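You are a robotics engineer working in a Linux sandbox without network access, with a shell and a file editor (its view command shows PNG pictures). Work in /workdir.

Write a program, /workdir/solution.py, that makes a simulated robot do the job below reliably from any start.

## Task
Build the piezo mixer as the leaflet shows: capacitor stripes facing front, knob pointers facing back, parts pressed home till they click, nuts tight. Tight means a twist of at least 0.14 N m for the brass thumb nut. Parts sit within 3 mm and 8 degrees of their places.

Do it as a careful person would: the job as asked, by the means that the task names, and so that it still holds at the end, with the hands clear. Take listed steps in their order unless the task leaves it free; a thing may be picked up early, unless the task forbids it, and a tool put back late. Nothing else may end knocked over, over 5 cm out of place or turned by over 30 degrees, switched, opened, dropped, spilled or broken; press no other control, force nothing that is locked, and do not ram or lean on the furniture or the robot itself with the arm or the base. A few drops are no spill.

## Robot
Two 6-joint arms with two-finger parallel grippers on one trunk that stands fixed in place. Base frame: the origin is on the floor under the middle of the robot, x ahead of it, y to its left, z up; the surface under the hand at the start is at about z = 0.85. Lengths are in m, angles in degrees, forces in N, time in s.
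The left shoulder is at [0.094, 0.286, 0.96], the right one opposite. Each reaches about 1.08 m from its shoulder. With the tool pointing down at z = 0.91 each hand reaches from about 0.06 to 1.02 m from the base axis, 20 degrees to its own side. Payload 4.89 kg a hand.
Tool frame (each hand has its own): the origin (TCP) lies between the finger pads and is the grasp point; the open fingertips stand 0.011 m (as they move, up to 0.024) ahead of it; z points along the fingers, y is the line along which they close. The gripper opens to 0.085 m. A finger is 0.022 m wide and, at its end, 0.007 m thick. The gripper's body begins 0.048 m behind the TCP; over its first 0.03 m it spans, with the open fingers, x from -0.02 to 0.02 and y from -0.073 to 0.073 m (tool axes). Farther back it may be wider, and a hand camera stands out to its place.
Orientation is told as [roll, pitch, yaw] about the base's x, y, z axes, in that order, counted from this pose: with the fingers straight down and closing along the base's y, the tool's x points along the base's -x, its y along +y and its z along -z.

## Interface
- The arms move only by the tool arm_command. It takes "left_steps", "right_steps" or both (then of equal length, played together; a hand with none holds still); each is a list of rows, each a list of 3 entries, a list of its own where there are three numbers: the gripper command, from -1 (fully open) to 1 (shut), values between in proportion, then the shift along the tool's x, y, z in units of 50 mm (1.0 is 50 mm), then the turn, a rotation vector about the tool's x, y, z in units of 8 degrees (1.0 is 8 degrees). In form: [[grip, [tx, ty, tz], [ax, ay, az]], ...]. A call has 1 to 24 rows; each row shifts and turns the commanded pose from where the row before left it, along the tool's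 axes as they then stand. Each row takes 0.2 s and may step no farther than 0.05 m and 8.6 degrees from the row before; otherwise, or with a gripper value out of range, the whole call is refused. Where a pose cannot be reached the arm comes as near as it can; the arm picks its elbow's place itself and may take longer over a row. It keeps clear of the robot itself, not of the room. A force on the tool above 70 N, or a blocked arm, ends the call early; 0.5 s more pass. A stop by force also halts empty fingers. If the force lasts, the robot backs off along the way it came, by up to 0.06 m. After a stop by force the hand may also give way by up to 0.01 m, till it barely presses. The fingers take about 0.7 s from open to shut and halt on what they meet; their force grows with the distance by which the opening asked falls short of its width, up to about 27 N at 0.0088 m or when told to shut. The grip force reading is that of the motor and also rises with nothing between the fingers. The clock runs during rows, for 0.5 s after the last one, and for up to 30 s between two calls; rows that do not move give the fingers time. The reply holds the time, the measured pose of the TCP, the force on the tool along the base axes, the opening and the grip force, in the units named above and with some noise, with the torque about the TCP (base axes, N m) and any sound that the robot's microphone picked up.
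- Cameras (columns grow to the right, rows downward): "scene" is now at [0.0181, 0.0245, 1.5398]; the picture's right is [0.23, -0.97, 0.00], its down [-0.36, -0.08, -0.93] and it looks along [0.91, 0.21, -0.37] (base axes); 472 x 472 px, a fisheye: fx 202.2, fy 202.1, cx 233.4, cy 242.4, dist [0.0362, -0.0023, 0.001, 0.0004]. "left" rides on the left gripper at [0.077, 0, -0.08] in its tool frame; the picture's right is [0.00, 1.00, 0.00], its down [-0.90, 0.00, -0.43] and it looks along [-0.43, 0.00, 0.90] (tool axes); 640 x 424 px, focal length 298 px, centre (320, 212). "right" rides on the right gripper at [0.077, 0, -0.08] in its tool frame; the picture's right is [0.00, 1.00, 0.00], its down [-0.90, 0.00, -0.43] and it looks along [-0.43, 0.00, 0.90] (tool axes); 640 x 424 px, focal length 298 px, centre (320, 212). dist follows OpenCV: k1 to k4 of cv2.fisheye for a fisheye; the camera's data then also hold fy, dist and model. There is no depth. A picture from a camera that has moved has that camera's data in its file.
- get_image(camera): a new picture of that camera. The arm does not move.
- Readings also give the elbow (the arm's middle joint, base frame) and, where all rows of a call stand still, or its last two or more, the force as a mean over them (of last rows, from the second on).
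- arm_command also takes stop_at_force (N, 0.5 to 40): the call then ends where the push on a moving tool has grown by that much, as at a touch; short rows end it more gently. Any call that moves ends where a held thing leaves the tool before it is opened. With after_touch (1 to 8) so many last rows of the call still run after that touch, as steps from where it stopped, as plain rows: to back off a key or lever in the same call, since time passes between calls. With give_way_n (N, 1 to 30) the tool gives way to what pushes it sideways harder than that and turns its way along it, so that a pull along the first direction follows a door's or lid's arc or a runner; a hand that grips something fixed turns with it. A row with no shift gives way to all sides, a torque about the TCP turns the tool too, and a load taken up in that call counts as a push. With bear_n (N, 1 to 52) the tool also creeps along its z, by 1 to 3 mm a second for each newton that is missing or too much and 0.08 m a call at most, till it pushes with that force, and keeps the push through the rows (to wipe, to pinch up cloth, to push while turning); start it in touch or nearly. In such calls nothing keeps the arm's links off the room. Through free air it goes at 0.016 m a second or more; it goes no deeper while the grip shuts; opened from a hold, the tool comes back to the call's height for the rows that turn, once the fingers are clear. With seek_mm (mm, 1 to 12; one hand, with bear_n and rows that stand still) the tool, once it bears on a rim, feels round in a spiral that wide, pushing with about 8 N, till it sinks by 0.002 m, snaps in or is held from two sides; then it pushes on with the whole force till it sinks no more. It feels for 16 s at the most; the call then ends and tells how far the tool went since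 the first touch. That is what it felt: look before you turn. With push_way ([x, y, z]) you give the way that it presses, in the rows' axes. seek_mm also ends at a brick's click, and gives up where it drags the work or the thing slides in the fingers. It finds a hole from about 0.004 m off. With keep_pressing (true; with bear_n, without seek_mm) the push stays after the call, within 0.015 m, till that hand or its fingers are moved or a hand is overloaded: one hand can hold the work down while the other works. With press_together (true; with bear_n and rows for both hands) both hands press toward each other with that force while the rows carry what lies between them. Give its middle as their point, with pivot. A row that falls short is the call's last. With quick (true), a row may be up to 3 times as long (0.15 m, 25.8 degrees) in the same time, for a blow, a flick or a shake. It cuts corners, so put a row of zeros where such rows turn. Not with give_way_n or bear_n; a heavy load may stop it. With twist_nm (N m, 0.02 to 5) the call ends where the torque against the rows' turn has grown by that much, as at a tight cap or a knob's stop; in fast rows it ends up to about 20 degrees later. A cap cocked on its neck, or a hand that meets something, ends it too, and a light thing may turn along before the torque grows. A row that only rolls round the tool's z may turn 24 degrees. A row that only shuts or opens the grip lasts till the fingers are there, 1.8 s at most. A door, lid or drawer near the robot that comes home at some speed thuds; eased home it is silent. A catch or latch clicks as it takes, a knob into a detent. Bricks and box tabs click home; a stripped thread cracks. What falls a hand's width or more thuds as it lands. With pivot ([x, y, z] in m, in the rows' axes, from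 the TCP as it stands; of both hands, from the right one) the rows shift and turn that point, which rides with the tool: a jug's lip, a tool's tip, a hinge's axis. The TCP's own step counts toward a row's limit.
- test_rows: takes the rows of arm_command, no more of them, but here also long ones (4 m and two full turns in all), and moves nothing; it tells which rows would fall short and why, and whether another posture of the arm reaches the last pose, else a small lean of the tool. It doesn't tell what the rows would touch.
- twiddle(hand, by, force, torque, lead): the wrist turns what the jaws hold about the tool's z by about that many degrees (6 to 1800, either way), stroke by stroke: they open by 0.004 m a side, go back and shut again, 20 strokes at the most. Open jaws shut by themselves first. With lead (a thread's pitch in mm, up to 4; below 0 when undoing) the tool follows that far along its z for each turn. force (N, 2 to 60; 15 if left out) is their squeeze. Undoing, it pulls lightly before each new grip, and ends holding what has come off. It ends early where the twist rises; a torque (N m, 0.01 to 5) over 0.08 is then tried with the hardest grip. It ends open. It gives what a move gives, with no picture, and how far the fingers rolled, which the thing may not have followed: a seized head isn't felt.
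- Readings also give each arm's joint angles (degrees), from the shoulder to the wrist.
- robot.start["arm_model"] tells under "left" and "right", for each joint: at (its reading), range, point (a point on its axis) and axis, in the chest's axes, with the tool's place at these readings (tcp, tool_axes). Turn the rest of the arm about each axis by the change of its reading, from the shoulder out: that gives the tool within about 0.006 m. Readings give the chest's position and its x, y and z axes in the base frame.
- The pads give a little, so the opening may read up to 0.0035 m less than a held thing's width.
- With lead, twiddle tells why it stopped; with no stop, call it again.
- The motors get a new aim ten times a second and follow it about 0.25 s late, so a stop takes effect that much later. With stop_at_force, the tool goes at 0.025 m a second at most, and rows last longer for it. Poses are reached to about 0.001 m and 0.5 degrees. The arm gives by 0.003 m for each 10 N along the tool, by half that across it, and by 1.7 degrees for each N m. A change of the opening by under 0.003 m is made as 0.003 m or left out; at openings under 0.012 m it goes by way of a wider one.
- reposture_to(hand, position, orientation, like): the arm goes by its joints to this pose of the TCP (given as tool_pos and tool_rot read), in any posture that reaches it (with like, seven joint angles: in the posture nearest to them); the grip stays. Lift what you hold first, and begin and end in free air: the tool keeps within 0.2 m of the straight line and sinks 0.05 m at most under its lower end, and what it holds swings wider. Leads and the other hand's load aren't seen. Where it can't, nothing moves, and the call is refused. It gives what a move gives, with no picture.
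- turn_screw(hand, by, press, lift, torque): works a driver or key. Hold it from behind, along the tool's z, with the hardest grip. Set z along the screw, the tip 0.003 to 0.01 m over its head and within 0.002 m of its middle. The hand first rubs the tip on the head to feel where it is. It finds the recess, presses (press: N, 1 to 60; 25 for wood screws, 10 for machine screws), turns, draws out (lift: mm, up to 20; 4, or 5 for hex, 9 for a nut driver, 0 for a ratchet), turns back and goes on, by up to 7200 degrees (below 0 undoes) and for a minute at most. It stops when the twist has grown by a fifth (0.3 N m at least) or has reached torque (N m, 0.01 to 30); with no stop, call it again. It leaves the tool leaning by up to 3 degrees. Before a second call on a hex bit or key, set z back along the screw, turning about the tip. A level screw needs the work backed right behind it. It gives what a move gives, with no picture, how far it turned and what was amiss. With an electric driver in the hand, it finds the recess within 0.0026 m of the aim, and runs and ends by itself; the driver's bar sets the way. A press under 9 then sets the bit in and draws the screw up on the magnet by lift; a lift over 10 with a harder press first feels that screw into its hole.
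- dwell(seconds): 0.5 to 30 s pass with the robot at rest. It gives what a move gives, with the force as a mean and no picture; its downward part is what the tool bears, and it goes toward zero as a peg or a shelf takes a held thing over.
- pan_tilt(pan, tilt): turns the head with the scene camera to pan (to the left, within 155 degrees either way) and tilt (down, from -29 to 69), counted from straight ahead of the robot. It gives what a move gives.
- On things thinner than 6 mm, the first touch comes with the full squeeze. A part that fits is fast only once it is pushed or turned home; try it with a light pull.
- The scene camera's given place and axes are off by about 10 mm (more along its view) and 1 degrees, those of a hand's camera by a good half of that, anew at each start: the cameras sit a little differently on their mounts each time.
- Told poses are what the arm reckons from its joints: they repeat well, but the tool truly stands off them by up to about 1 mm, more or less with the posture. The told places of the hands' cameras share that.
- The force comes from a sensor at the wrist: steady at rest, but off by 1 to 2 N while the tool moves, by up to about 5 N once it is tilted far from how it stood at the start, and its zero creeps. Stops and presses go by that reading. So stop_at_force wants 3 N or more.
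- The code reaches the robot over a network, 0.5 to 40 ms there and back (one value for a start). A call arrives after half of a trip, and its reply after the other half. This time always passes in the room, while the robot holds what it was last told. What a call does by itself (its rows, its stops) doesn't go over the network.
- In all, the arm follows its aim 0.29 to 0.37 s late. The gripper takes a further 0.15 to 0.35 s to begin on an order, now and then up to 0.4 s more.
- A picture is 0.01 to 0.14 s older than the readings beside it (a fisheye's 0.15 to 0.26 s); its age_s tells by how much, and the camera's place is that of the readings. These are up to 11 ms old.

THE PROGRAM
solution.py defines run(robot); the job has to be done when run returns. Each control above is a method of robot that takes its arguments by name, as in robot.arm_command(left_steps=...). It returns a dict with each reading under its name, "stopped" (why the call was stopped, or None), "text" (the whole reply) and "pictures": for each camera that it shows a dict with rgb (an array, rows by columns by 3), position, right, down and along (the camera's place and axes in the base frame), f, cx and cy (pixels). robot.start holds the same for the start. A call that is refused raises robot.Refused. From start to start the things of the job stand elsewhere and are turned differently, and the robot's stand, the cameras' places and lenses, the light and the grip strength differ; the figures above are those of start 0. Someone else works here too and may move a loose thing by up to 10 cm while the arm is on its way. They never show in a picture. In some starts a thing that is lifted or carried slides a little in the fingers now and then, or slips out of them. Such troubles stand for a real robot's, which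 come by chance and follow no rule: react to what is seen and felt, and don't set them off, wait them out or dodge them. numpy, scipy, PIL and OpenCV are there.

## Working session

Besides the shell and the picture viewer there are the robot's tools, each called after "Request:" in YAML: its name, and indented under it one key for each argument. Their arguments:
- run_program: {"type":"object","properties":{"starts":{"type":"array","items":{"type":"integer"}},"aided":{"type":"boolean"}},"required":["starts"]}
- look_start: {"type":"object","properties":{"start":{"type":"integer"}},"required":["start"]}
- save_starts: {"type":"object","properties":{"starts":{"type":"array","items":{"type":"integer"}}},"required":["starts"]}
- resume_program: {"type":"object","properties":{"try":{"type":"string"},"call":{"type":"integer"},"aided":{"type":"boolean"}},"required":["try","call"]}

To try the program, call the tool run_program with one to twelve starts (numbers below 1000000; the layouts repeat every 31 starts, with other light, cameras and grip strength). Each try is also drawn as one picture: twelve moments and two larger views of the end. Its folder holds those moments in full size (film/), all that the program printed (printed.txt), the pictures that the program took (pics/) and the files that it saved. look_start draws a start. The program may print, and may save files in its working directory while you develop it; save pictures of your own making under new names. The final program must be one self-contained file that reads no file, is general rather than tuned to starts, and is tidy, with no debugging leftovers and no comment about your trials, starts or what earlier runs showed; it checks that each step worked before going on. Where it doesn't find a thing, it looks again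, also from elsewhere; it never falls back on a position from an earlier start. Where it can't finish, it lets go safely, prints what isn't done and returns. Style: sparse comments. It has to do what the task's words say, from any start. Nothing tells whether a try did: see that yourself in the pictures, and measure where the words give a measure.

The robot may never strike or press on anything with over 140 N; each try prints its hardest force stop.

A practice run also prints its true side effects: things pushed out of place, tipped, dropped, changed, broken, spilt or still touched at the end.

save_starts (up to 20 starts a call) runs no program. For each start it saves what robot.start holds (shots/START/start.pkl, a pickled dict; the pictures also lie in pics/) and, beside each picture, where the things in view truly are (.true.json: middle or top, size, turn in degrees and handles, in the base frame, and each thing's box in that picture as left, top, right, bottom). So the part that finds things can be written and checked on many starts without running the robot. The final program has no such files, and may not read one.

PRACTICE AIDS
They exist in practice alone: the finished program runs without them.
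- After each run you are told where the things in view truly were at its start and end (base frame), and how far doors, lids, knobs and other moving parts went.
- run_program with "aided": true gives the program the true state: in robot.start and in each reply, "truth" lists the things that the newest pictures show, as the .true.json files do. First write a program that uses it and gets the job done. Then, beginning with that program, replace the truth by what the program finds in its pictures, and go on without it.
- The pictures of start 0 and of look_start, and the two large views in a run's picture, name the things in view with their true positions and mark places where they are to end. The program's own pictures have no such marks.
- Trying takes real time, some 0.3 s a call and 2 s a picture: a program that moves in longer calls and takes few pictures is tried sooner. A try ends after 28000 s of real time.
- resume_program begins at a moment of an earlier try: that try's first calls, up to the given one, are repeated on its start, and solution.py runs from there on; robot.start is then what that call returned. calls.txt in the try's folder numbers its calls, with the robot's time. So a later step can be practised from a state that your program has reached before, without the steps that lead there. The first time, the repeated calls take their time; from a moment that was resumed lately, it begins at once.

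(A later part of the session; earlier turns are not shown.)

```bash
cd /workdir && cat src/80_job.py
```

```text
CRUISE = TABLE + 0.095
WRIST_SWEEP = 166


class Job:
    def __init__(self, robot):
        self.robot, self.steps = robot, leaflet_steps()
        self.arms = self.left, self.right = Arm(robot, "left"), Arm(robot, "right")
        self.mixer = Thing("chassis", Form(chassis_solids(), "board", 9))
        parts = [Thing(kind.name, kind.form) for kind, _ in self.steps]
        self.bench = Bench([self.mixer, Thing("rack", Form(rack_solids(), "pink", 7)), *parts])
        self.kinds = {kind.form: kind for kind, _ in self.steps}
        self.target = self.entered = None

    def survey(self):
        for arm in self.arms:
            arm.calibrate()
        views = [self.left.view(self.robot.start["pictures"]["left"])]
        wall = mat_edges(views)[3]
        for arm, y in ((self.right, wall - 0.63), (self.left, wall - 0.27)):
            for x, lean in ((0.36, 0), (0.72, 15), (0.58, 0)):
                arm.move(pose((x, y, TABLE + 0.28), rot(EY, -lean) @ DOWN), 0.045)
                views.append(arm.look())
            if arm is self.right:
                arm.move(self.parking(arm), 0.045)
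        self.bench.measure(views)
        self.bench.find(views)

    def parking(self, arm):
        return pose((0.35, -0.38, TABLE + 0.23) if arm is self.right else (0.4, min(0.38, self.bench.wall - 0.22), TABLE + 0.5), DOWN)

    def use(self, arm):
        """Takes the other arm out of the way."""
        other = self.right if arm is self.left else self.left
        if gap_between(other.tool, self.parking(other))[0] > 0.02:
            self.travel(other, self.parking(other))

    def aloft(self, arm, tool):
        """The pose straight above a tool pose at which hand and load clear everything, as far as the arm reaches."""
        points = np.concatenate([*hand_points(20, 20), *([arm.load_points()] if arm.load else [])])
        lifts = np.linspace(0, max(0, CRUISE - apply(tool, points)[:, 2].min()), 12)
        tools = shifted(np.tile(tool, (12, 1, 1)), lifts[:, None] * EZ)
        return tools[max(1, np.cumprod(joints_for(arm.side, tools)[1]).sum()) - 1]

    def rise(self, arm, **options):
        top = self.aloft(arm, arm.tool)
        if gap_between(top, arm.tool)[0] > 5 * MM and not arm.move(top, **options):
            raise Trouble("the hand was held back")

    def travel(self, arm, goal):
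        self.rise(arm)
        relief = self.bench.relief(*(a.load for a in self.arms))
        way = relief.transit(arm.side, arm.joints, joints_for(arm.side, goal)[0][0], arm.opening, arm.load_points())
        if way is None and all(gap_between(end, self.parking(arm))[0] > 0.02 for end in (arm.tool, goal)):
            self.travel(arm, self.parking(arm))
            return self.travel(arm, goal)
        if way is None:
            raise Trouble("there is no free way for the arm")
        arrived = arm.follow(way)
        distance, angle = gap_between(arm.tool, goal)
        if not arrived or distance > 0.01 or angle > 3:
            raise Trouble("the arm didn't get to its goal")

    def view_of(self, point, distance, way=-EZ, unlike=None):
        """A picture of a point from a distance, looking nearly along way, from another side than the view unlike."""
        turns = np.array([rot(EZ, yaw) @ rot(EY, lean) @ DOWN for yaw in range(0, 360, 20) for lean in (20, 5, -10, -25)])
        tools = np.array([pose(point - turn @ apply(LENS, (0, -0.2 * distance, distance)), turn) for turn in turns])
        relief, sight = self.bench.relief(*(arm.load for arm in self.arms)), unit(point - (tools @ LENS)[:, :3, 3])
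        new = sight @ unit(point - unlike.camera[:3, 3]) < 0.75 if unlike else True
        options = []
        for arm in self.arms:
            q, cost = posture(arm.side, tools, 0)
            cost = cost + np.abs(q - arm.joints).max(1) / 60 + (arm is self.right) - 10 * sight @ way
            usable = new & relief.arm_clear(arm.side, q) & (relief.headroom(tools, 0.085, arm.load_points()) > 0.025)
            options += [(c, arm, tool) for c, tool in zip(np.where(usable, cost, np.inf), tools)]
        cost, arm, tool = min(options, key=lambda option: option[0])
        if not np.isfinite(cost):
            return None
        self.use(arm)
        self.rise(arm)
        if not arm.load:
            arm.set_opening(0.085)
        self.travel(arm, tool)
        return arm.look()

    def search(self, thing):
        """Looks for a thing where it was last seen, then all over the mat."""
        bench = self.bench
        points = [] if thing.last_seen is None else [np.r_[thing.last_seen[:2], TABLE]] * 2
        points += [np.array([x, y, TABLE]) for x in np.linspace(bench.front + 0.12, bench.foot - 0.08, 3)
                   for y in np.linspace(bench.wall - 0.13, bench.right + 0.13, 3)]
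        view = None
        for point in points:
            if thing.pose is None and (view := self.view_of(point, 0.3, unlike=view) or self.view_of(point, 0.3)):
                bench.review(view)
                bench.find([view])
        if thing.pose is None:
            raise Trouble(f"the {thing.name} can't be found")

    def inspect(self, thing):
        """Looks closely at a thing and its neighbours from two sides, at the ends of one that lies."""
        point, views = thing.middle, []
        for end in (1, -1):
            way = unit(end * thing.pose[:3, 2] * (1, 1, 0) - EZ)
            views += filter(None, [self.view_of(point, 0.17, way, views[0] if views else None)])
        near = {t: t.pose for t in self.bench.things
                if t.pose is not None and not t.form.large and np.linalg.norm(t.middle - point) < 0.06}
        if views:
            for other in near:
                other.lose()
            self.bench.find(views)
        for other, old in near.items():
            if other.pose is None and other is not thing:
                other.pose = old
            other.inspected = other.pose is not None

    def planner(self, thing, kind, seat):
        return Planner(self.arms, self.bench, kind, thing, [self.mixer.pose @ seat @ turn for turn in kind.turns])

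    def plan(self, kind, seat):
        """A part of a kind, its next carries, and whether they end in the seat."""
        bench = self.bench
        things = [t for t in bench.things if t.form is kind.form and t.pose is not None]
        planners = {thing: self.planner(thing, kind, seat) for thing in things}
        thing, route = min(((t, planners[t].finish(t.pose)) for t in things), key=lambda option: price(option[1]))
        for limit in (3.5, price(route) - 1) if price(route) > 4.5 else ():
            for other in things:
                if carry := planners[other].stop_over(limit):
                    return other, [carry], False
        if route:
            return thing, route, True
        neighbours = [t for t in bench.things if t.pose is not None and not t.form.large and t not in things
                      and any(np.linalg.norm(t.middle - thing.middle) < 0.06 for thing in things)]
        for other in things + neighbours:
            if carry := self.planner(other, self.kinds[other.form], seat).fetch():
                return other, [carry], False
        self.target = things[0] if things else None
        raise Trouble(f"there is no way to take the {kind.name}")

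    def pick(self, thing, carry):
        """Takes a thing from the table; false if it doesn't lie as planned."""
        arm, planned, opening = carry.arm, thing.pose, carry.width + 2 * FINGER_GAP
        self.use(arm)
        self.rise(arm)
        arm.set_opening(opening)
        self.travel(arm, self.aloft(arm, planned @ carry.grasp))
        for back, mm, degrees in ((0.035, 3, 8), (0.01, 1.5, 3)):
            view = arm.look()
            self.bench.review(view, thing)
            if not self.bench.track(thing, [view], mm, degrees):
                self.bench.find([view])
                return False
            tool = thing.pose @ carry.grasp
            distance, angle = gap_between(tool, planned @ carry.grasp)
            if distance > 0.01 or angle > 12 or not self.bench.relief(thing).room_for(tool[None], opening, carry.width)[0]:
                return False
            way_in = unit(EZ - tool[2, 1] * tool[:3, 1])
            if not arm.move(shifted(tool, back * way_in), stop_at_force=8):
                raise Trouble("the hand met something on its way down")
        if not arm.move(tool, 3 * MM, stop_at_force=6) and gap_between(arm.tool, tool)[0] > 2.5 * MM:
            raise Trouble(f"the fingers didn't get round the {thing.name}")
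        arm.grasp(thing, carry)
        thing.home = thing.pose
        if not carry.loose:
            self.track_load(arm)
        self.rise(arm)
        return True

    def track_load(self, arm):
        view = arm.look()
        self.bench.track_held(arm.load, view)
        arm.held = inv(arm.tool) @ arm.load.pose
        return view

    def put_down(self, arm, end, loose):
        """Lowers the load till it touches the table, lets go and sees how it lies."""
        thing = arm.load
        self.travel(arm, self.aloft(arm, end @ inv(arm.held)))
        if not loose:
            self.track_load(arm)
        tool = end @ inv(arm.held)
        if arm.move(shifted(tool, 0.012 * EZ), stop_at_force=6):
            arm.move(shifted(tool, -0.012 * EZ), 2 * MM, stop_at_force=4)
        arm.release(FINGER_GAP)
        arm.follow([], rest=5)
        self.rise(arm)
        thing.lose()
        self.bench.find([arm.look()])
        self.search(thing)

    def hand_over(self, kind, seat, give, take):
        """Passes the load to the other hand; gives that hand's carry."""
        giver, taker, thing = give.arm, take.arm, give.arm.load
        self.travel(giver, give.end @ inv(giver.held))
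        self.track_load(giver)
        taker.set_opening(take.width + 0.014)
        self.travel(taker, thing.pose @ take.grasp @ pose(-0.06 * EZ))
        planner, views = self.planner(thing, kind, seat), []
        for back in (0.06, 0.025):
            views.append(taker.look())
            for view in views:
                view.hands[1:] = [(finger_shape(round(giver.opening / MM)), thing.pose @ inv(giver.held))]
            self.bench.show(views, thing)
            play = np.array([3, 3, 3, 0.5, 0.5, 0.5, 4 * thing.form.spin]) / len(views)
            T, found = refit(views, thing.form, thing.pose, play, any_spin=True)
            dbg("  offered", DIFF(thing.pose, T), f"f{found:.2f} l{likeness(views, thing.form, T)[0]:.2f}", ERR(thing, T))
            grasp = inv(T) @ shifted(giver.tool, T[:3, 3] - apply(giver.tool, giver.held[:3, 3]))
            take = planner.take_over(taker, T, grasp, give.width)
            if not take or quality(views, thing.form, T, found) < 0.45:
                raise Trouble(f"the {thing.name} can't be taken over as it is held")
            thing.pose, giver.held = T, inv(grasp)
            for distance in (back, back - 0.025):
                if not taker.move(T @ take.grasp @ pose(-distance * EZ), stop_at_force=6):
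                    raise Trouble(f"the second hand didn't get round the {thing.name}")
        taker.grasp(thing, take)
        giver.release(7 * MM)
        giver.move(giver.tool @ pose(-0.06 * EZ), stop_at_force=8)
        thing.pose = taker.tool @ taker.held
        self.track_load(taker)
        self.use(taker)
        return take

    def line_up(self, arm, kind, seat):
        """Brings the load to just above its seat, steering by the pictures; false if the mixer isn't there."""
        thing = arm.load
        aside = pose(-0.035 * EX * thing.form.large)
        self.travel(arm, self.aloft(arm, self.mixer.pose @ seat @ inv(arm.held) @ aside))
        for height, play in ((7 * MM, 3), (2 * MM, 1)):
            view = self.track_load(arm)
            if not self.bench.track(self.mixer, [view], play, play / 2):
                self.bench.find([view])
                return False
            seen, _ = refit([view], self.mixer.form, self.mixer.pose, np.array([0.7, 0.7, 1, 0.3, 0.3, 0.3, 0]))
            tool = pose((seen @ seat)[:3, 3], (self.mixer.pose @ seat)[:3, :3]) @ inv(arm.held)
            above = shifted(tool, (kind.rim + height) * EZ)
            if not joints_for(arm.side, [tool, above])[1].all():
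                raise Trouble(f"the seat of the {thing.name} is out of reach")
            if gap_between(above, shifted(arm.tool, (above[2, 3] - arm.tool[2, 3]) * EZ))[0] > 3 * MM:
                arm.move(shifted(above, (arm.tool[2, 3] - above[2, 3]) * EZ), stop_at_force=6)
            if not arm.move(above, stop_at_force=6):
                raise Trouble(f"the {thing.name} met something above its seat")
        arm.settle(above)
        return True

    def offset(self, thing, seat):
        """How far a part is beside and above its seat, and by how many degrees it leans."""
        T = inv(self.mixer.pose @ seat) @ thing.pose
        return np.linalg.norm(T[:2, 3]), T[2, 3], math.degrees(math.acos(min(1, T[2, 2])))

    def insert(self, arm, kind, seat):
        for attempt, twist in enumerate((0, 0, 5, -5)):
            self.search(self.mixer)
            if self.line_up(arm, kind, seat @ pose(R=rot(EZ, twist * (kind.name == "capacitor")))):
                if self.push(arm, kind, seat, feel=attempt > 0):
                    return
                self.rise(arm, stop_at_force=15)
        raise Trouble(f"the {kind.name} didn't find its seat")

    def push(self, arm, kind, seat, feel):
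        """Presses a lined-up part in, feeling for the hole if it stops on the rim; false if it didn't go in."""
        thing, arm.clicked = arm.load, False
        force = min(kind.force, 0.82 * arm.squeeze)
        arm.move(shifted(arm.tool, -(kind.rim + 4 * MM) * EZ), 2 * MM, stop_at_force=5)
        dbg("  touched", DIFF(self.mixer.pose @ seat, thing.pose), ERR(thing))
        if self.offset(thing, seat)[1] > kind.rim - 2 * MM or feel and kind.name != "panel":
            arm.press(force, seek_mm=4)
        else:
            arm.press(force, rest=10)
        dbg("  pressed", arm.clicked, DIFF(self.mixer.pose @ seat, thing.pose), ERR(thing))
        if kind.name == "nut":
            return self.start_thread(arm)
        if kind.name == "panel":
            return self.offset(thing, seat)[1] < 2.5 * MM
        if arm.clicked or not self.bench.track(self.mixer, [self.track_load(arm)], 3, 1.5):
            return arm.clicked
        beside, above, lean = self.offset(thing, seat)
        return beside < 3 * MM and lean < 8 and above < kind.rim - 1.2 * MM

    def start_thread(self, arm):
        """Turns a nut onto its stud as far as the wrist goes; true if it then resists a light pull."""
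        axis, turn = arm.load.pose[:3, 3] * (1, 1, 0), WRIST_SWEEP + SIDE[arm.side] * arm.joints[5]
        angles = np.linspace(0, turn, math.ceil(turn / 8) + 1)[1:]
        arm.press(4, rest=2)
        arm.follow([pose(axis, rot(EZ, -angle)) @ pose(-axis) @ arm.tool for angle in angles], bear_n=4, twist_nm=0.1)
        return not arm.move(shifted(arm.tool, 5 * MM * EZ), MM, stop_at_force=4)

    def tighten(self, arm, thing, seat):
        """Runs a nut down in long strokes, then twists it tight."""
        grip = np.r_[thing.pose[:2, 3], (self.mixer.pose @ seat)[2, 3] + 4.1 * MM + finger_reach(arm.width)]
        for _ in range(12):
            if not arm.move(pose(grip, rot(EZ, rotvec(arm.tool[:3, :3] @ DOWN)[2]) @ DOWN), stop_at_force=12):
                raise Trouble("the fingers didn't get round the nut")
            arm.roll(-WRIST_SWEEP + SIDE[arm.side] * arm.joints[5])
            arm.jaws(0)
            if abs(arm.opening - arm.width) > 3 * MM:
                raise Trouble("the fingers didn't close on the nut as expected")
            free = arm.roll(2 * WRIST_SWEEP, twist_nm=0.1)
            dbg("  stroke", free, arm.joints[5], ERR(thing, self.mixer.pose @ seat))
            if not free:
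                arm.read(self.robot.twiddle(hand=arm.side, by=90, torque=0.2))
                arm.set_opening(arm.opening)
                if "torque" in arm.stopped:
                    arm.clicked = True
                    return
            arm.release()
        raise Trouble("the nut didn't come tight")

    def tap(self, arm, thing, seat):
        """Pushes a part home with the shut fingertips."""
        turn, top = arm.tool[:3, :3], apply(self.mixer.pose @ seat, thing.form.shape.outer[:, 2].max() * EZ)
        corner = np.array([-6 * MM * np.clip(20 * turn[2, 0], -1, 1), 0, finger_reach(0) - 5 * MM])
        tool = pose(top + 5 * MM * EZ - turn @ corner, turn)
        arm.move(shifted(arm.tool, (tool[2, 3] - arm.tool[2, 3] + 0.016) * EZ), stop_at_force=8)
        arm.jaws(0)
        arm.move(shifted(tool, 0.012 * EZ), stop_at_force=6)
        arm.move(shifted(tool, -0.012 * EZ), 1.5 * MM, stop_at_force=36)
        dbg("  tapped", arm.clicked, (arm.tool[2, 3] - tool[2, 3]) / MM)
        arm.clicked |= abs(arm.tool[2, 3] - tool[2, 3]) < 1.2 * MM
        if not arm.clicked:
            raise Trouble(f"the {thing.name} didn't click home")

    def aim(self, arm, thing, seat, tool):
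        """Grips a seated knob again and turns its pointer to the back."""
        turn = rotvec((self.mixer.pose @ seat @ inv(thing.pose))[:3, :3])[2]
        axis = thing.pose[:3, 3] * (1, 1, 0)
        arm.set_opening(arm.width + 2 * RELEASE_GAP)
        if arm.move(shifted(tool, 0.02 * EZ), stop_at_force=8) and arm.move(tool, 3 * MM, stop_at_force=6):
            arm.jaws(0)
            arm.move(pose(axis, rot(EZ, turn)) @ pose(-axis) @ arm.tool, twist_nm=0.2)
            arm.release()

    def sits(self, arm, thing, seat):
        """Lifts the hand off a part and sees how it sits in its seat; false if it isn't there."""
        form = thing.form
        if self.aloft(arm, arm.tool)[2, 3] > arm.tool[2, 3] + 0.02:
            arm.move(shifted(arm.tool, 0.025 * EZ), stop_at_force=8)
        arm.set_opening(0.085)
        self.rise(arm)
        view = arm.look()
        thing.pose, thing.level = self.mixer.pose @ seat, True
        if not form.large and not self.bench.track(self.mixer, [view], 3, 1.5):
            self.search(self.mixer)
        self.bench.show([view], thing)
        play = np.array([1, 1, 2, 0, 0, 0.5 * form.yaw, 5 * form.spin])
        thing.pose, found = refit([view], form, self.mixer.pose @ seat, play, any_spin=True)
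        dbg("  seated", thing.name, DIFF(self.mixer.pose @ seat, thing.pose), f"f{found:.2f} l{likeness([view], form, thing.pose)[0]:.2f}", ERR(thing))
        return quality([view], form, thing.pose, found) > 0.35

    def secure(self, kind, again):
        """Drives home and checks the part that was let go in its seat, which from then on is part of the mixer."""
        arm, thing, seat, tool = self.entered
        if again:
            self.use(arm)
            self.travel(arm, self.aloft(arm, tool))
        there = not again or self.sits(arm, thing, seat)
        if there and kind.name == "nut":
            arm.set_opening(arm.width + 2 * RELEASE_GAP)
            self.tighten(arm, thing, seat)
        elif there and kind.name != "panel" and (again or not arm.clicked):
            self.tap(arm, thing, seat)
        if not (there and self.sits(arm, thing, seat) or arm.clicked):
            self.entered = None
            thing.lose()
            raise Trouble(f"the {thing.name} isn't in its seat")
        if self.offset(thing, seat)[1] > 2.5 * MM and not again:
            raise Trouble(f"the {thing.name} stands too high")
        for _ in range(2 * kind.name.endswith("knob")):
            if gap_between(self.mixer.pose @ seat, thing.pose)[1] > 4.5:
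                self.aim(arm, thing, seat, tool)
                self.sits(arm, thing, seat)
        self.entered = None
        self.bench.things.remove(thing)
        solids = self.mixer.form.shape.solids + [solid.moved(seat) for solid in thing.form.shape.solids]
        self.mixer.form = Form(solids, "grey" if any(s.paint == "grey" for s in solids) else "board", 9)

    def advance(self, kind, seat):
        """Takes a part one leg of its way; true once it has been let go in its seat."""
        bench, parts = self.bench, [t for t in self.bench.things if t.form is kind.form]
        self.search(self.mixer)
        if all(t.pose is None for t in parts):
            self.search(parts[0])
        for thing in parts:
            if thing.pose is not None and not thing.form.large and not thing.inspected and any(
                    t.pose is not None and t.askew and np.linalg.norm(t.middle - thing.middle) < 0.05 for t in bench.things):
                self.inspect(thing)
        if all(t.pose is None for t in parts):
            return False
        thing, route, final = self.plan(kind, seat)
        self.target, arm = thing, route[-1].arm
        dbg("plan", thing.name, final, [(c.arm.side, round(c.cost, 1), np.r_[c.grasp[:3, 3] / MM, c.grasp[:3, 2] * 10]) for c in route])
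        if not self.pick(thing, route[0]):
            return False
        if not final:
            self.put_down(arm, route[0].end, route[0].loose)
            return False
        carry = self.hand_over(kind, seat, *route) if len(route) == 2 else route[0]
        seat = min((seat @ turn for turn in kind.turns), key=lambda s: self.seat_cost(arm, kind, s, carry.end))
        self.insert(arm, kind, seat)
        arm.release()
        self.entered = arm, thing, seat, arm.tool
        return True

    def seat_cost(self, arm, kind, seat, planned):
        if kind.name != "nut":
            return gap_between(self.mixer.pose @ seat, planned)[1]
        q, fine = joints_for(arm.side, self.mixer.pose @ seat @ inv(arm.held))
        return -SIDE[arm.side] * q[0, 5] if fine[0] and abs(q[0, 5]) < WRIST_SWEEP else np.inf

    def recover(self):
        """Lets go safely of whatever a hand holds, and takes both hands up."""
        for arm in self.arms:
            if arm.load and arm.opening < arm.width / 4:
                arm.load.lose()
                arm.load = None
        for arm in sorted(self.arms, key=lambda arm: arm.load is not None):
            thing = arm.load
            if not thing:
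                if arm.grip > 0.99 and arm.opening > 5 * MM:
                    arm.jaws(arm.opening + 2 * RELEASE_GAP)
                arm.move(arm.tool @ pose(-0.02 * EZ), stop_at_force=10)
                self.rise(arm, stop_at_force=15)
                continue
            self.use(arm)
            self.rise(arm, stop_at_force=12)
            spot = self.bench.free_spots(self.bench.relief(thing))[0]
            end = thing.form.rested(shifted(thing.pose, spot - thing.middle)[None])[0]
            self.put_down(arm, thing.home if thing.form.large else end, True)
        thing = self.target
        if not self.entered and thing in self.bench.things and thing.pose is not None and not thing.form.large:
            self.inspect(thing)

    def let_go(self):
        """Sets down whatever a hand still holds, right where it is."""
        for arm in self.arms:
            if arm.load:
                arm.load = None
                arm.move(shifted(arm.tool, (TABLE - arm.tool[2, 3]) * EZ), 5 * MM, stop_at_force=4)
                arm.release(FINGER_GAP)
                arm.move(shifted(arm.tool, 0.08 * EZ), stop_at_force=15)

    def fit(self, kind, seat):
        troubles = []
        for _ in range(20):
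            try:
                if troubles and troubles[-1]:
                    self.recover()
                again = bool(self.entered)
                if again or self.advance(kind, seat):
                    return self.secure(kind, again)
                troubles.append(None)
            except (Trouble, self.robot.Refused) as trouble:
                dbg("TROUBLE", trouble)
                troubles.append(trouble)
                if sum(map(bool, troubles)) > 6:
                    raise Trouble(trouble) from trouble
        raise Trouble(f"the {kind.name} didn't get into its seat")


def run(robot):
    job, done = Job(robot), 0
    try:
        job.survey()
        for kind, seat in job.steps:
            dbg("=====", kind.name, CHECKPOINT(job, done))
            job.fit(kind, seat)
            done += 1
        for arm in job.arms:
            job.use(arm)
    except (Trouble, robot.Refused) as trouble:
        print(f"Stopped: {trouble}. Not done:", ", ".join(kind.name for kind, _ in job.steps[done:]))
        job.let_go()
```

```bash
cd /workdir && cat src/10_kin.py src/15_colour.py src/20_shape.py src/25_parts.py
```

```text
import copy
import functools
import itertools
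import math

import cv2
import numpy as np
from scipy.optimize import linear_sum_assignment
from scipy.spatial.transform import Rotation

MM = 0.001
TABLE = 0.85
EX, EY, EZ = np.eye(3)
DOWN = np.diag([-1.0, 1.0, -1.0])
SIDE = {"left": 1, "right": -1}
JOINT_LOW = np.array([-165, -90, 10, 15, 20, -171])
JOINT_HIGH = np.array([165, 107, 158, 240, 160, 171])


class Trouble(Exception):
    """A step didn't go as planned."""


def rot(axis, degrees):
    return cv2.Rodrigues(np.asarray(axis, float) * math.radians(degrees))[0]


def rotvec(R):
    return Rotation.from_matrix(R).as_rotvec(degrees=True)


def unit(v):
    return v / (np.linalg.norm(v, axis=-1, keepdims=True) + 1e-12)


def pose(p=(0, 0, 0), R=None):
    T = np.eye(4)
    T[:3, 3] = p
    if R is not None:
        T[:3, :3] = R
    return T


def inv(T):
    return pose(-T[:3, :3].T @ T[:3, 3], T[:3, :3].T)


def apply(T, points):
    return np.asarray(points) @ T[:3, :3].T + T[:3, 3]


def shifted(T, by):
    T = np.array(T)
    T[..., :3, 3] += by
    return T


def gap_between(A, B):
    """How far apart two poses are, in m and degrees."""
    return np.linalg.norm(A[:3, 3] - B[:3, 3]), np.linalg.norm(rotvec(A[:3, :3].T @ B[:3, :3]))


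def line(A, B, step=0.04, turn=7.5):
    """Poses from A (left out) to B."""
    distance, angle = gap_between(A, B)
    count = max(1, math.ceil(distance / step), math.ceil(angle / turn))
    axis = rotvec(A[:3, :3].T @ B[:3, :3])
    return [pose(A[:3, 3] + t * (B[:3, 3] - A[:3, 3]), A[:3, :3] @ rot(axis, t)) for t in np.arange(1, count + 1) / count]


def dot(a, b):
    return (a * b).sum(-1)


def shoulder(side):
    return np.array([0.06, 0.42 * SIDE[side], 0.96])


def joints_for(side, T):
    """Joint angles (degrees) of tool poses, and whether each lies in range."""
    s = SIDE[side]
    T = np.asarray(T).reshape(-1, 4, 4)
    x, z = T[:, :3, 0], T[:, :3, 2]
    wrist = T[:, :3, 3] - 0.242 * z - shoulder(side)
    r = np.maximum(np.hypot(wrist[:, 0], wrist[:, 1]), 0.135)
    head = np.arctan2(wrist[:, 1], wrist[:, 0]) + s * np.arcsin(0.134 / r)
    out = np.stack([np.cos(head), np.sin(head), 0 * head], 1)
    across = np.cross(EZ, out)
    link = unit(np.cross(z, across))
    a, b = dot(wrist - 0.1 * link, out), (wrist - 0.1 * link)[:, 2]
    elbow = np.arccos(np.clip((a * a + b * b - 0.425**2 - 0.392**2) / (2 * 0.425 * 0.392), -1, 1))
    lift = np.arctan2(a, b) - np.arctan2(0.392 * np.sin(elbow), 0.425 + 0.392 * np.cos(elbow))
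    bend = lift + elbow + np.pi / 2 - np.arctan2(dot(link, out), link[:, 2])
    bend = (bend + 1.35) % (2 * np.pi) - 1.35
    swing = np.pi / 2 + np.arcsin(np.clip(s * dot(z, across), -1, 1))
    spin = s * np.arctan2(dot(np.cross(link, x), z), -dot(link, x))
    q = np.degrees(np.stack([-s * head, lift, elbow, bend, swing, spin], 1))
    return q, ((q > JOINT_LOW) & (q < JOINT_HIGH)).all(1) & (r > 0.2)


def chain(side, q):
    """Tool poses and the corner points of the arm at joint angles."""
    s = SIDE[side]
    q = np.radians(np.asarray(q, float).reshape(-1, 6))
    head = -s * q[:, 0]
    out = np.stack([np.cos(head), np.sin(head), 0 * head], 1)
    across = np.cross(EZ, out)

    def leaning(angle):
        return out * np.sin(angle)[:, None] + EZ * np.cos(angle)[:, None]

    inward = -s * across
    top = shoulder(side) + 0.138 * inward
    elbow = top + 0.425 * leaning(q[:, 1])
    fore = elbow - 0.131 * inward
    fore_end = fore + 0.392 * leaning(q[:, 1] + q[:, 2])
    knee = fore_end + 0.127 * inward
    link = leaning(q[:, 1] + q[:, 2] + np.pi / 2 - q[:, 3])
    wrist = knee + 0.1 * link
    z = np.cross(across, link) * np.sin(q[:, 4:5]) + inward * np.cos(q[:, 4:5])
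    x = -link * np.cos(q[:, 5:]) + s * np.cross(z, link) * np.sin(q[:, 5:])
    T = np.tile(np.eye(4), (len(q), 1, 1))
    T[:, :3] = np.stack([x, np.cross(z, x), z, wrist + 0.242 * z], -1)
    return T, np.stack([top, elbow, fore, fore_end, knee, wrist], 1)


# Colours relative to the mat's: redness, blueness and log brightness, then the lower triangle of their spread.
PAINTS = {
    "mat": (-0.001, 0.001, 0.005, 0.015, 0, 0.013, 0.002, 0.004, 0.132),
    "pad": (0.136, 0.002, -0.569, 0.023, -0.002, 0.017, 0.219, 0.114, 0.422),
    "paper": (0.159, -0.007, 0.686, 0.013, -0.002, 0.013, 0, 0.003, 0.155),
    "black": (0.095, -0.01, -0.617, 0.071, 0.002, 0.035, 0.217, 0.017, 0.356),
    "board": (-0.145, -0.14, -0.489, 0.099, 0.03, 0.024, 0.108, -0.02, 0.256),
    "red": (0.535, -0.017, 0.037, 0.068, -0.003, 0.014, 0.004, 0.004, 0.157),
    "yellow": (0.271, -0.22, 0.427, 0.028, -0.029, 0.026, 0.027, 0.016, 0.161),
    "green": (-0.154, -0.185, -0.172, 0.047, 0.024, 0.023, 0.064, -0.022, 0.154),
    "blue": (-0.036, 0.214, -0.041, 0.031, -0.019, 0.029, 0.067, 0.026, 0.154),
    "white": (0.16, -0.018, 0.58, 0.024, 0.001, 0.022, 0.085, 0.062, 0.3),
    "steel": (0.083, -0.014, -0.089, 0.064, 0.004, 0.024, 0.303, 0.047, 0.271),
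    "brass": (0.25, -0.156, -0.026, 0.064, -0.015, 0.03, 0.16, 0.076, 0.195),
    "teal": (-0.118, -0.002, -0.46, 0.072, 0.003, 0.029, 0.161, 0.244, 0.394),
    "purple": (0.214, 0.102, -0.056, 0.049, 0.025, 0.064, -0.108, -0.168, 0.223),
    "pin": (0.12, -0.015, 0.35, 0.05, 0, 0.02, 0.15, 0, 0.3),
    "lid": (0.15, -0.025, 0.1, 0.035, 0.01, 0.025, 0.1, 0, 0.25),
    "orange": (0.417, -0.128, 0.285, 0.043, -0.02, 0.015, 0.049, -0.005, 0.151),
    "grey": (0.159, -0.007, 0.686, 0.013, -0.002, 0.013, 0, 0.003, 0.155),
    "cream": (0.196, -0.065, 0.805, 0.015, -0.004, 0.014, 0.005, 0.005, 0.16),
    "contacts": (0.151, -0.112, -0.17, 0.06, -0.02, 0.024, 0.089, 0.001, 0.194),
    "pink": (0.31, 0.031, 0.476, 0.016, 0, 0.012, -0.024, -0.012, 0.184),
}
PAINT = {name: index for index, name in enumerate(PAINTS)}
BIN_LOW, BIN_STEP, BINS = np.float32([-0.7, -0.7, -2.4]), np.float32([0.0175, 0.0175, 0.15]), (96, 80, 28)


def likelihoods():
    """Log likelihoods of colour codes: for each paint, and for a pixel that probably shows that paint."""
    centres = BIN_LOW + BIN_STEP * (np.indices(BINS, np.float32).reshape(3, -1).T + 0.5)
    rows = []
    for numbers in PAINTS.values():
        root = np.zeros((3, 3))
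        root[np.tril_indices(3)] = numbers[3:]
        distance = (((centres - numbers[:3]) @ np.linalg.inv(root).T) ** 2).sum(1)
        rows.append(0.075 / root.diagonal().prod() * (1 + distance / 4) ** -3.5)
    rows = np.float32(rows)
    other = 0.1 * rows.mean(0) + 0.02
    return np.log(rows + 0.5 * other), np.log(0.8 * rows + other)


LIKELIHOOD, GROUND = likelihoods()


def disc(radius):
    return cv2.getStructuringElement(cv2.MORPH_ELLIPSE, (2 * radius + 1, 2 * radius + 1))


def mat_tint(rgb):
    """The mat's colour, with green as 1, in a picture that shows much of it."""
    rgb = rgb[rgb[..., 1] > 35] + 1
    ratio = rgb / rgb[:, 1:2]
    ratio = ratio[(np.abs(np.log(ratio) - (-0.5, 0, 0)) < 0.27).all(1)]
    return np.median(ratio, 0) if len(ratio) > 1000 else np.float32([0.6, 1, 1])


def colour_features(rgb, tint):
    """Each pixel's colour relative to that of the mat around it."""
    rgb = cv2.GaussianBlur(rgb, (0, 0), 0.6) / np.float32(tint)
    total = rgb.sum(2) + 25
    chroma, level = (rgb[..., ::2] - rgb[..., 1:2]) / total[..., None], np.log(total)
    mat = cv2.erode(np.float32(np.abs(chroma).max(2) < 0.04), disc(2))
    small = cv2.resize(np.dstack([mat * level, mat]), None, fx=0.125, fy=0.125, interpolation=cv2.INTER_AREA)
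    near = cv2.GaussianBlur(small, (0, 0), 4) + 0.05 * cv2.GaussianBlur(small, (0, 0), 16)
    near += 0.01 * small.mean((0, 1)) + np.float32([1e-4 * level.mean(), 1e-4])
    return np.dstack([chroma, level - cv2.resize(near[..., 0] / near[..., 1], level.shape[::-1])])


def colour_codes(rgb, tint):
    bins = ((colour_features(rgb, tint) - BIN_LOW) / BIN_STEP).astype(np.int32)
    return np.ravel_multi_index(np.moveaxis(bins, 2, 0), BINS, mode="clip").astype(np.int32)


class Solid:
    """A convex prism in mm: an outline in x, y between two heights."""

    def __init__(self, outline, low, high, paint, at=None, seen=True):
        self.outline, self.low, self.high = np.array(outline, float) * MM, low * MM, high * MM
        self.paint, self.seen = paint, seen
        self.at = np.eye(4) if at is None else at
        self.flat = high - low < 0.3

    def moved(self, T):
        twin = copy.copy(self)
        twin.at = T @ self.at
        return twin

    def sides(self):
        a, b = self.outline, np.roll(self.outline, -1, 0)
        return a, b, unit(np.c_[b[:, 1] - a[:, 1], a[:, 0] - b[:, 0], 0 * a[:, 0]])

    def corners(self):
        return apply(self.at, [(x, y, z) for x, y in self.outline for z in (self.low, self.high)])

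    def planes(self):
        a, _, n = self.sides()
        every = 3 if len(a) > 12 else 1
        normals = np.r_[n[::every], [EZ, -EZ]]
        offsets = np.r_[dot(n[:, :2], a)[::every] * (0.97 if every > 1 else 1), self.high, -self.low]
        if every > 1:
            offsets[:-2] += 0.03 * normals[:-2, :2] @ a.mean(0)
        normals = normals @ self.at[:3, :3].T
        planes = np.c_[normals, offsets + normals @ self.at[:3, 3]]
        return planes[np.arange(14) % len(planes)]

    def edges(self, step):
        """Rows of point, direction, both faces' normals, and whether it shows only as an outline."""
        a, b, n = self.sides()
        rows = []

        def add(p, q, n1, n2, only_outline=False):
            count = max(1, round(np.linalg.norm(q - p) / step))
            for t in (np.arange(count) + 0.5) / count:
                rows.append(np.r_[p + t * (q - p), unit(q - p), n1, n2, only_outline])

        for i in range(len(a)):
            add(np.r_[a[i], self.high], np.r_[b[i], self.high], EZ, EZ if self.flat else n[i])
            if not self.flat:
                add(np.r_[b[i], self.low], np.r_[a[i], self.low], -EZ, n[i])
                add(np.r_[a[i], self.low], np.r_[a[i], self.high], n[i - 1], n[i], n[i - 1] @ n[i] > 0.8)
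        rows = np.array(rows)
        rows[:, :12] = (rows[:, :12].reshape(-1, 3) @ self.at[:3, :3].T).reshape(-1, 12)
        rows[:, :3] += self.at[:3, 3]
        return rows

    def skin(self, step):
        """Rows of point, normal and area that cover the surface."""
        a, b, n = self.sides()

        def spread(length):
            count = max(1, round(length / step))
            return (np.arange(count) + 0.5) / count

        rows = []
        if not self.flat:
            every = max(1, min(3, round(step / np.linalg.norm(b[0] - a[0])))) if len(a) > 12 else 1
            for i in range(0, len(a), every):
                along, up = spread(np.linalg.norm(b[i] - a[i])), spread(self.high - self.low)
                area = every * np.linalg.norm(b[i] - a[i]) * (self.high - self.low) / len(along) / len(up)
                rows += [np.r_[a[i] + s * (b[i] - a[i]), self.low + t * (self.high - self.low), n[i], area]
                         for s in along for t in up]
        corner, size = a.min(0), np.ptp(a, axis=0)
        grid = np.array([corner + size * (s, t) for s in spread(size[0]) for t in spread(size[1])])
        area = size.prod() / len(grid)
        for p in grid[(grid @ n[:, :2].T <= dot(n[:, :2], a)).all(1)]:
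            rows.append(np.r_[p, self.high, EZ, area])
            if not self.flat:
                rows.append(np.r_[p, self.low, -EZ, area])
        rows = np.array(rows)
        rows[:, :3], rows[:, 3:6] = apply(self.at, rows[:, :3]), rows[:, 3:6] @ self.at[:3, :3].T
        return rows


def hull(points):
    return cv2.convexHull(np.float32(points))[:, 0]


def box(x, y, width, depth, low, high, paint, **more):
    corners = np.array([(-1, -1), (1, -1), (1, 1), (-1, 1)]) * (width / 2, depth / 2)
    return Solid(corners + (x, y), low, high, paint, **more)


def drum(x, y, across, low, high, paint, corners=None, **more):
    count = corners or (36 if across > 8 else 12)
    turn = (np.arange(count) + 0.5) * 2 * np.pi / count
    outline = np.c_[np.cos(turn), np.sin(turn)] * across / 2 + (x, y)
    return Solid(outline, low, high, paint, **more)


def spot(x, y, across, height, paint):
    return drum(x, y, across, height, height + 0.05, paint)


def patch(x, y, width, depth, height, paint, **more):
    return box(x, y, width, depth, height, height + 0.05, paint, **more)


class Shape:
    """A rigid thing made of solids, with samples of its edges and of its surface."""

    def __init__(self, solids, edge_step=1.5, skin_step=3.0):
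        self.solids = solids
        self.all_corners, self.all_planes = [s.corners() for s in solids], np.float32([s.planes() for s in solids])
        self.corners = [c for s, c in zip(solids, self.all_corners) if not s.flat]
        self.planes = self.all_planes[[not s.flat for s in solids]]
        edges = np.concatenate([s.edges(edge_step * MM) for s in [s for s in solids if s.seen] or solids])
        self.edges = edges[self.depth(edges[:, :3]) > -0.2 * MM]
        skins = [s.skin(skin_step * MM) for s in solids]
        skin_of = np.repeat(np.arange(len(solids)), [len(s) for s in skins])
        self.skin = np.concatenate(skins)
        above = self.skin[:, :3] + 0.02 * MM * self.skin[:, 3:6]
        outside = self.depth(above, self.all_planes) > 0
        self.skin, self.paints = self.skin[outside], np.array([PAINT[s.paint] for s in solids])[skin_of[outside]]
        self.points = self.skin[:, :3]
        self.outer = np.concatenate(self.corners)
        self.middle = (self.outer.min(0) + self.outer.max(0)) / 2
        self.radius = np.linalg.norm(self.outer - self.middle, axis=1).max()

    def drop_covered_skin(self):
        """Keeps only the surface that is open to the sky."""
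        free = ~self.hides(self.points + MM * self.skin[:, 3:6], 10 * EZ)
        self.skin, self.paints = self.skin[free], self.paints[free]

    def depth(self, points, planes=None):
        """Signed distance (never too large) from points to the shape."""
        planes = self.planes if planes is None else planes
        points = np.asarray(points, np.float32)
        nearest = np.full(points.shape[:-1], 1.0, np.float32)
        for p in planes:
            nearest = np.minimum(nearest, (points @ p[:, :3].T - p[:, 3]).max(-1))
        return nearest

    def hides(self, points, eye):
        """Whether the shape lies between each point and the eye."""
        rays = (eye - points).astype(np.float32)
        start = points.astype(np.float32) + unit(rays) * 0.4 * MM
        hidden = np.zeros(len(points), bool)
        aside = np.linalg.norm(np.cross(unit(rays), self.middle - points), axis=1)
        for p in self.planes if (aside < self.radius).any() else ():
            speed = rays @ p[:, :3].T + 1e-12
            t = (p[:, 3] - 0.05 * MM - start @ p[:, :3].T) / speed
            enter = np.where(speed < 0, t, 0).max(1)
            hidden |= enter < np.where(speed > 0, t, 1).min(1)
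        return hidden


# Shapes in mm. The chassis' x runs to the mixer's right, its y to the back; z starts at the table.
COLOURS = ("red", "yellow", "green", "blue")
CHANNEL_X = dict(zip(COLOURS, (-80, -44, -8, 28)))
BOARD, SOCKET_TOP, SLOT_TOP, POST_TOP, STUD_TOP, SHAFT_TOP = 17.6, 25.6, 26.6, 59.6, 71.3, 73.3
CAP_SOCKETS = ((8, 52), (50, 52))
MODULE_SOCKET = (82, 12)
BATTERY_BAY = (-62, 52)
POSTS = ((-117, -62), (117, -62), (117, 62), (-117, 62))
SHAFTS = {**{c: (x, -46) for c, x in CHANNEL_X.items()}, "black": (74, -36)}
ACROSS = pose(R=np.array([EY, EZ, EX]).T)
LENS = pose((0.077, 0, -0.08), np.array([[0, -0.9031, -0.4295], [1, 0, 0], [0, -0.4295, 0.9031]]))


def chassis_solids():
    solids = [box(0, 0, 260, 150, 0, 14, "black"), box(0, 0, 250, 140.3, 16, BOARD, "board"),
              box(0, -73.5, 260, 3, 14, 35, "black")]
    for colour, x in CHANNEL_X.items():
        solids += [box(x, 0, 10.2, 40, BOARD, SLOT_TOP, "black"), patch(x, -27.5, 14, 7, BOARD, colour),
                   patch(x, 0, 1.8, 30, SLOT_TOP, "black")]
    for x, y in CAP_SOCKETS:
        solids += [box(x, y, 24.2, 24.2, BOARD, SOCKET_TOP, "white")]
        solids += [spot(x, y + dy, 2.3, SOCKET_TOP, "black") for dy in (-5, 5)]
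    x, y = MODULE_SOCKET
    solids += [box(x, y, 30.3, 30.3, BOARD, SOCKET_TOP, "white")]
    solids += [spot(x + dx, y + dy, 2.3, SOCKET_TOP, "black") for dx in (-9, 9) for dy in (-9, 9)]
    x, y = BATTERY_BAY
    for end in (-1, 1):
        solids += [box(x + 25.8 * end, y, 2, 31, BOARD, 24.4, "black")]
        solids += [box(x + 20 * end, y + dy, 12, 2, BOARD, 24.4, "black") for dy in (-14.6, 14.6)]
    solids += [box(x + 27.6, y, 1.4, 22, BOARD, 33.6, "steel")]
    for x, y in POSTS:
        solids += [drum(x, y, 11, BOARD, POST_TOP, "brass", 6), drum(x, y, 4.5, POST_TOP, STUD_TOP, "steel")]
    for x, y in SHAFTS.values():
        solids += [box(x, y, 13, 13, BOARD, 49.4, "teal"), drum(x, y, 8, 49.4, 62, "steel"),
                   drum(x, y, 5.8, 62, SHAFT_TOP, "steel"), box(x, -64, 16, 16, BOARD, 33.6, "black")]
    return solids


def panel_solids():
    solids = [box(0, 0, 260.2, 150, 0.4, 2, "grey"), box(0, 6, 53, 29.9, 2, 21.6, "black"),
              patch(0, 6, 48.3, 26.3, 21.6, "cream")]
    solids += [spot(x, y, 6, 2, "black") for x, y in POSTS]
    solids += [spot(x, y, 10.6, 2, "black") for x, y in SHAFTS.values()]
    return solids + [patch(x, -66, 20, 6, 2, colour) for colour, x in CHANNEL_X.items()]


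def battery_solids():
    return [box(-7, 0, 32, 26, 0, 17, "teal"), box(16, 0, 14, 26, 0, 17, "white"),
            box(24.5, 0, 3, 18, 5.5, 11.5, "steel", seen=False)]


def capacitor_solids():
    """The stripe faces -y; z starts at the can's foot."""
    arc = [(11 * math.sin(a), -11 * math.cos(a)) for a in np.radians(np.linspace(-32, 32, 5))]
    return [drum(0, 0, 21.2, 0, 24, "purple"), Solid([*arc, (4.5, -7.2), (-4.5, -7.2)], 0.3, 24.9, "white"),
            spot(0, 0, 17.2, 24.9, "lid"),
            drum(0, -5, 1.8, -7, 0, "pin", seen=False), drum(0, 5, 1.8, -7, 0, "pin", seen=False)]


def module_solids():
    pins = [drum(x, y, 1.8, -7, 0, "brass", seen=False) for x in (-9, 9) for y in (-9, 9)]
    return [box(0, 0, 27.8, 27.8, 0.2, 16.1, "orange"), *pins]


def card_solids(colour):
    """The faces lie along x; z starts at the collar's foot."""
    return [box(0, 0, 11.55, 34, 6.7, 27.85, colour), box(0, 0, 8.5, 38.6, 0, 2.9, "black"),
            box(0, 0, 1.6, 39, 2.2, 26.8, "board"), box(0, 0, 1.6, 29.4, -7.1, 1, "contacts")]


def nut_solids():
    return [drum(0, 0, 20, 0, 10, "brass"), spot(0, 0, 5.5, 10, "black")]


def knob_solids(colour):
    """The pointer faces +y."""
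    across = 27.4 if colour == "black" else 19.4
    return [drum(0, 0, across, 0, 14.5, colour), drum(0, 0, across - 1.4, 12, 15.55, colour),
            patch(0, across / 4 - 0.1, 2.5, across / 2 + 0.2, 15.7, "white"), box(0, across / 2 - 0.6, 2.5, 2, 2, 15.6, "white"),
            drum(0, 0, 6, -0.05, 1, "black", seen=False)]


def rack_solids():
    slits = [patch(x, 41.5, 2, 30, 14, "black") for x in (-49.5, -16.5, 16.5, 49.5)]
    return [box(0, 0, 136, 124, 0, 3, "pink"), box(0, -35.5, 136, 53, 3, 14, "pink"), box(0, 41, 136, 42, 3, 14, "pink"), *slits]


def finger_reach(opening):
    """How far the fingertips stand ahead of the TCP."""
    return (np.sqrt(57.5**2 - (opening / MM / 2 - 5.5) ** 2) - 33) * MM


def fingertip_solids(opening):
    half, tip = opening / MM / 2, finger_reach(opening) / MM
    corner = [(6 + 5 * math.cos(a), tip - 5 + 5 * math.sin(a)) for a in np.radians((0, 30, 60, 90))]
    outline = [(-11, tip - 37.5), (11, tip - 37.5), *corner, *[(-x, z) for x, z in corner[::-1]]]
    upright = pose(R=rot(EX, 90))
    layers = ((half, half + 1.4), (half + 1.4, half + 6.6))
    return [Solid(outline, *sorted((s * a, s * b)), "pad", at=upright) for s in (-1, 1) for a, b in layers]


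def finger_solids(opening, shut=None):
    """Both fingers with their links, as they sweep from opening to shut; the first four are the fingertips."""
    shut = opening if shut is None else shut
    inner, half, tip, back = shut / MM / 2, opening / MM / 2, finger_reach(shut) / MM, finger_reach(opening) / MM
    layers = ((11, [(inner, back - 38), (half + 8, back - 38), (half + 7, tip), (inner, tip)]),
              (10, [(half + 6, back - 47), (half + 31, back - 47), (half + 10, back - 13), (half + 6, back - 10)]),
              (14, [(inner, back - 51), (half + 32, back - 57), (half + 31, back - 47), (half + 22, back - 33),
                    (inner, back - 37)]),
              (20, [(6, -90), (62, -90), (max(62, half + 31), -72), (half + 31, back - 54), (inner, back - 50),
                    (6, -70)]))
    return [Solid(hull(np.array(outline) * (s, 1)), -width, width, "pad", at=ACROSS)
            for width, outline in layers for s in (-1, 1)]


def body_solids():
    return [box(0, 0, 60, 76, -142, -68, "pad"), drum(0, 0, 78, -150, -90, "pad"), box(-38, 0, 26, 32, -117, -78, "pad"),
            box(0, 0, 30, 30, -28, 2, "pad", at=LENS), box(55, 0, 60, 16, -125, -95, "pad")]
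```

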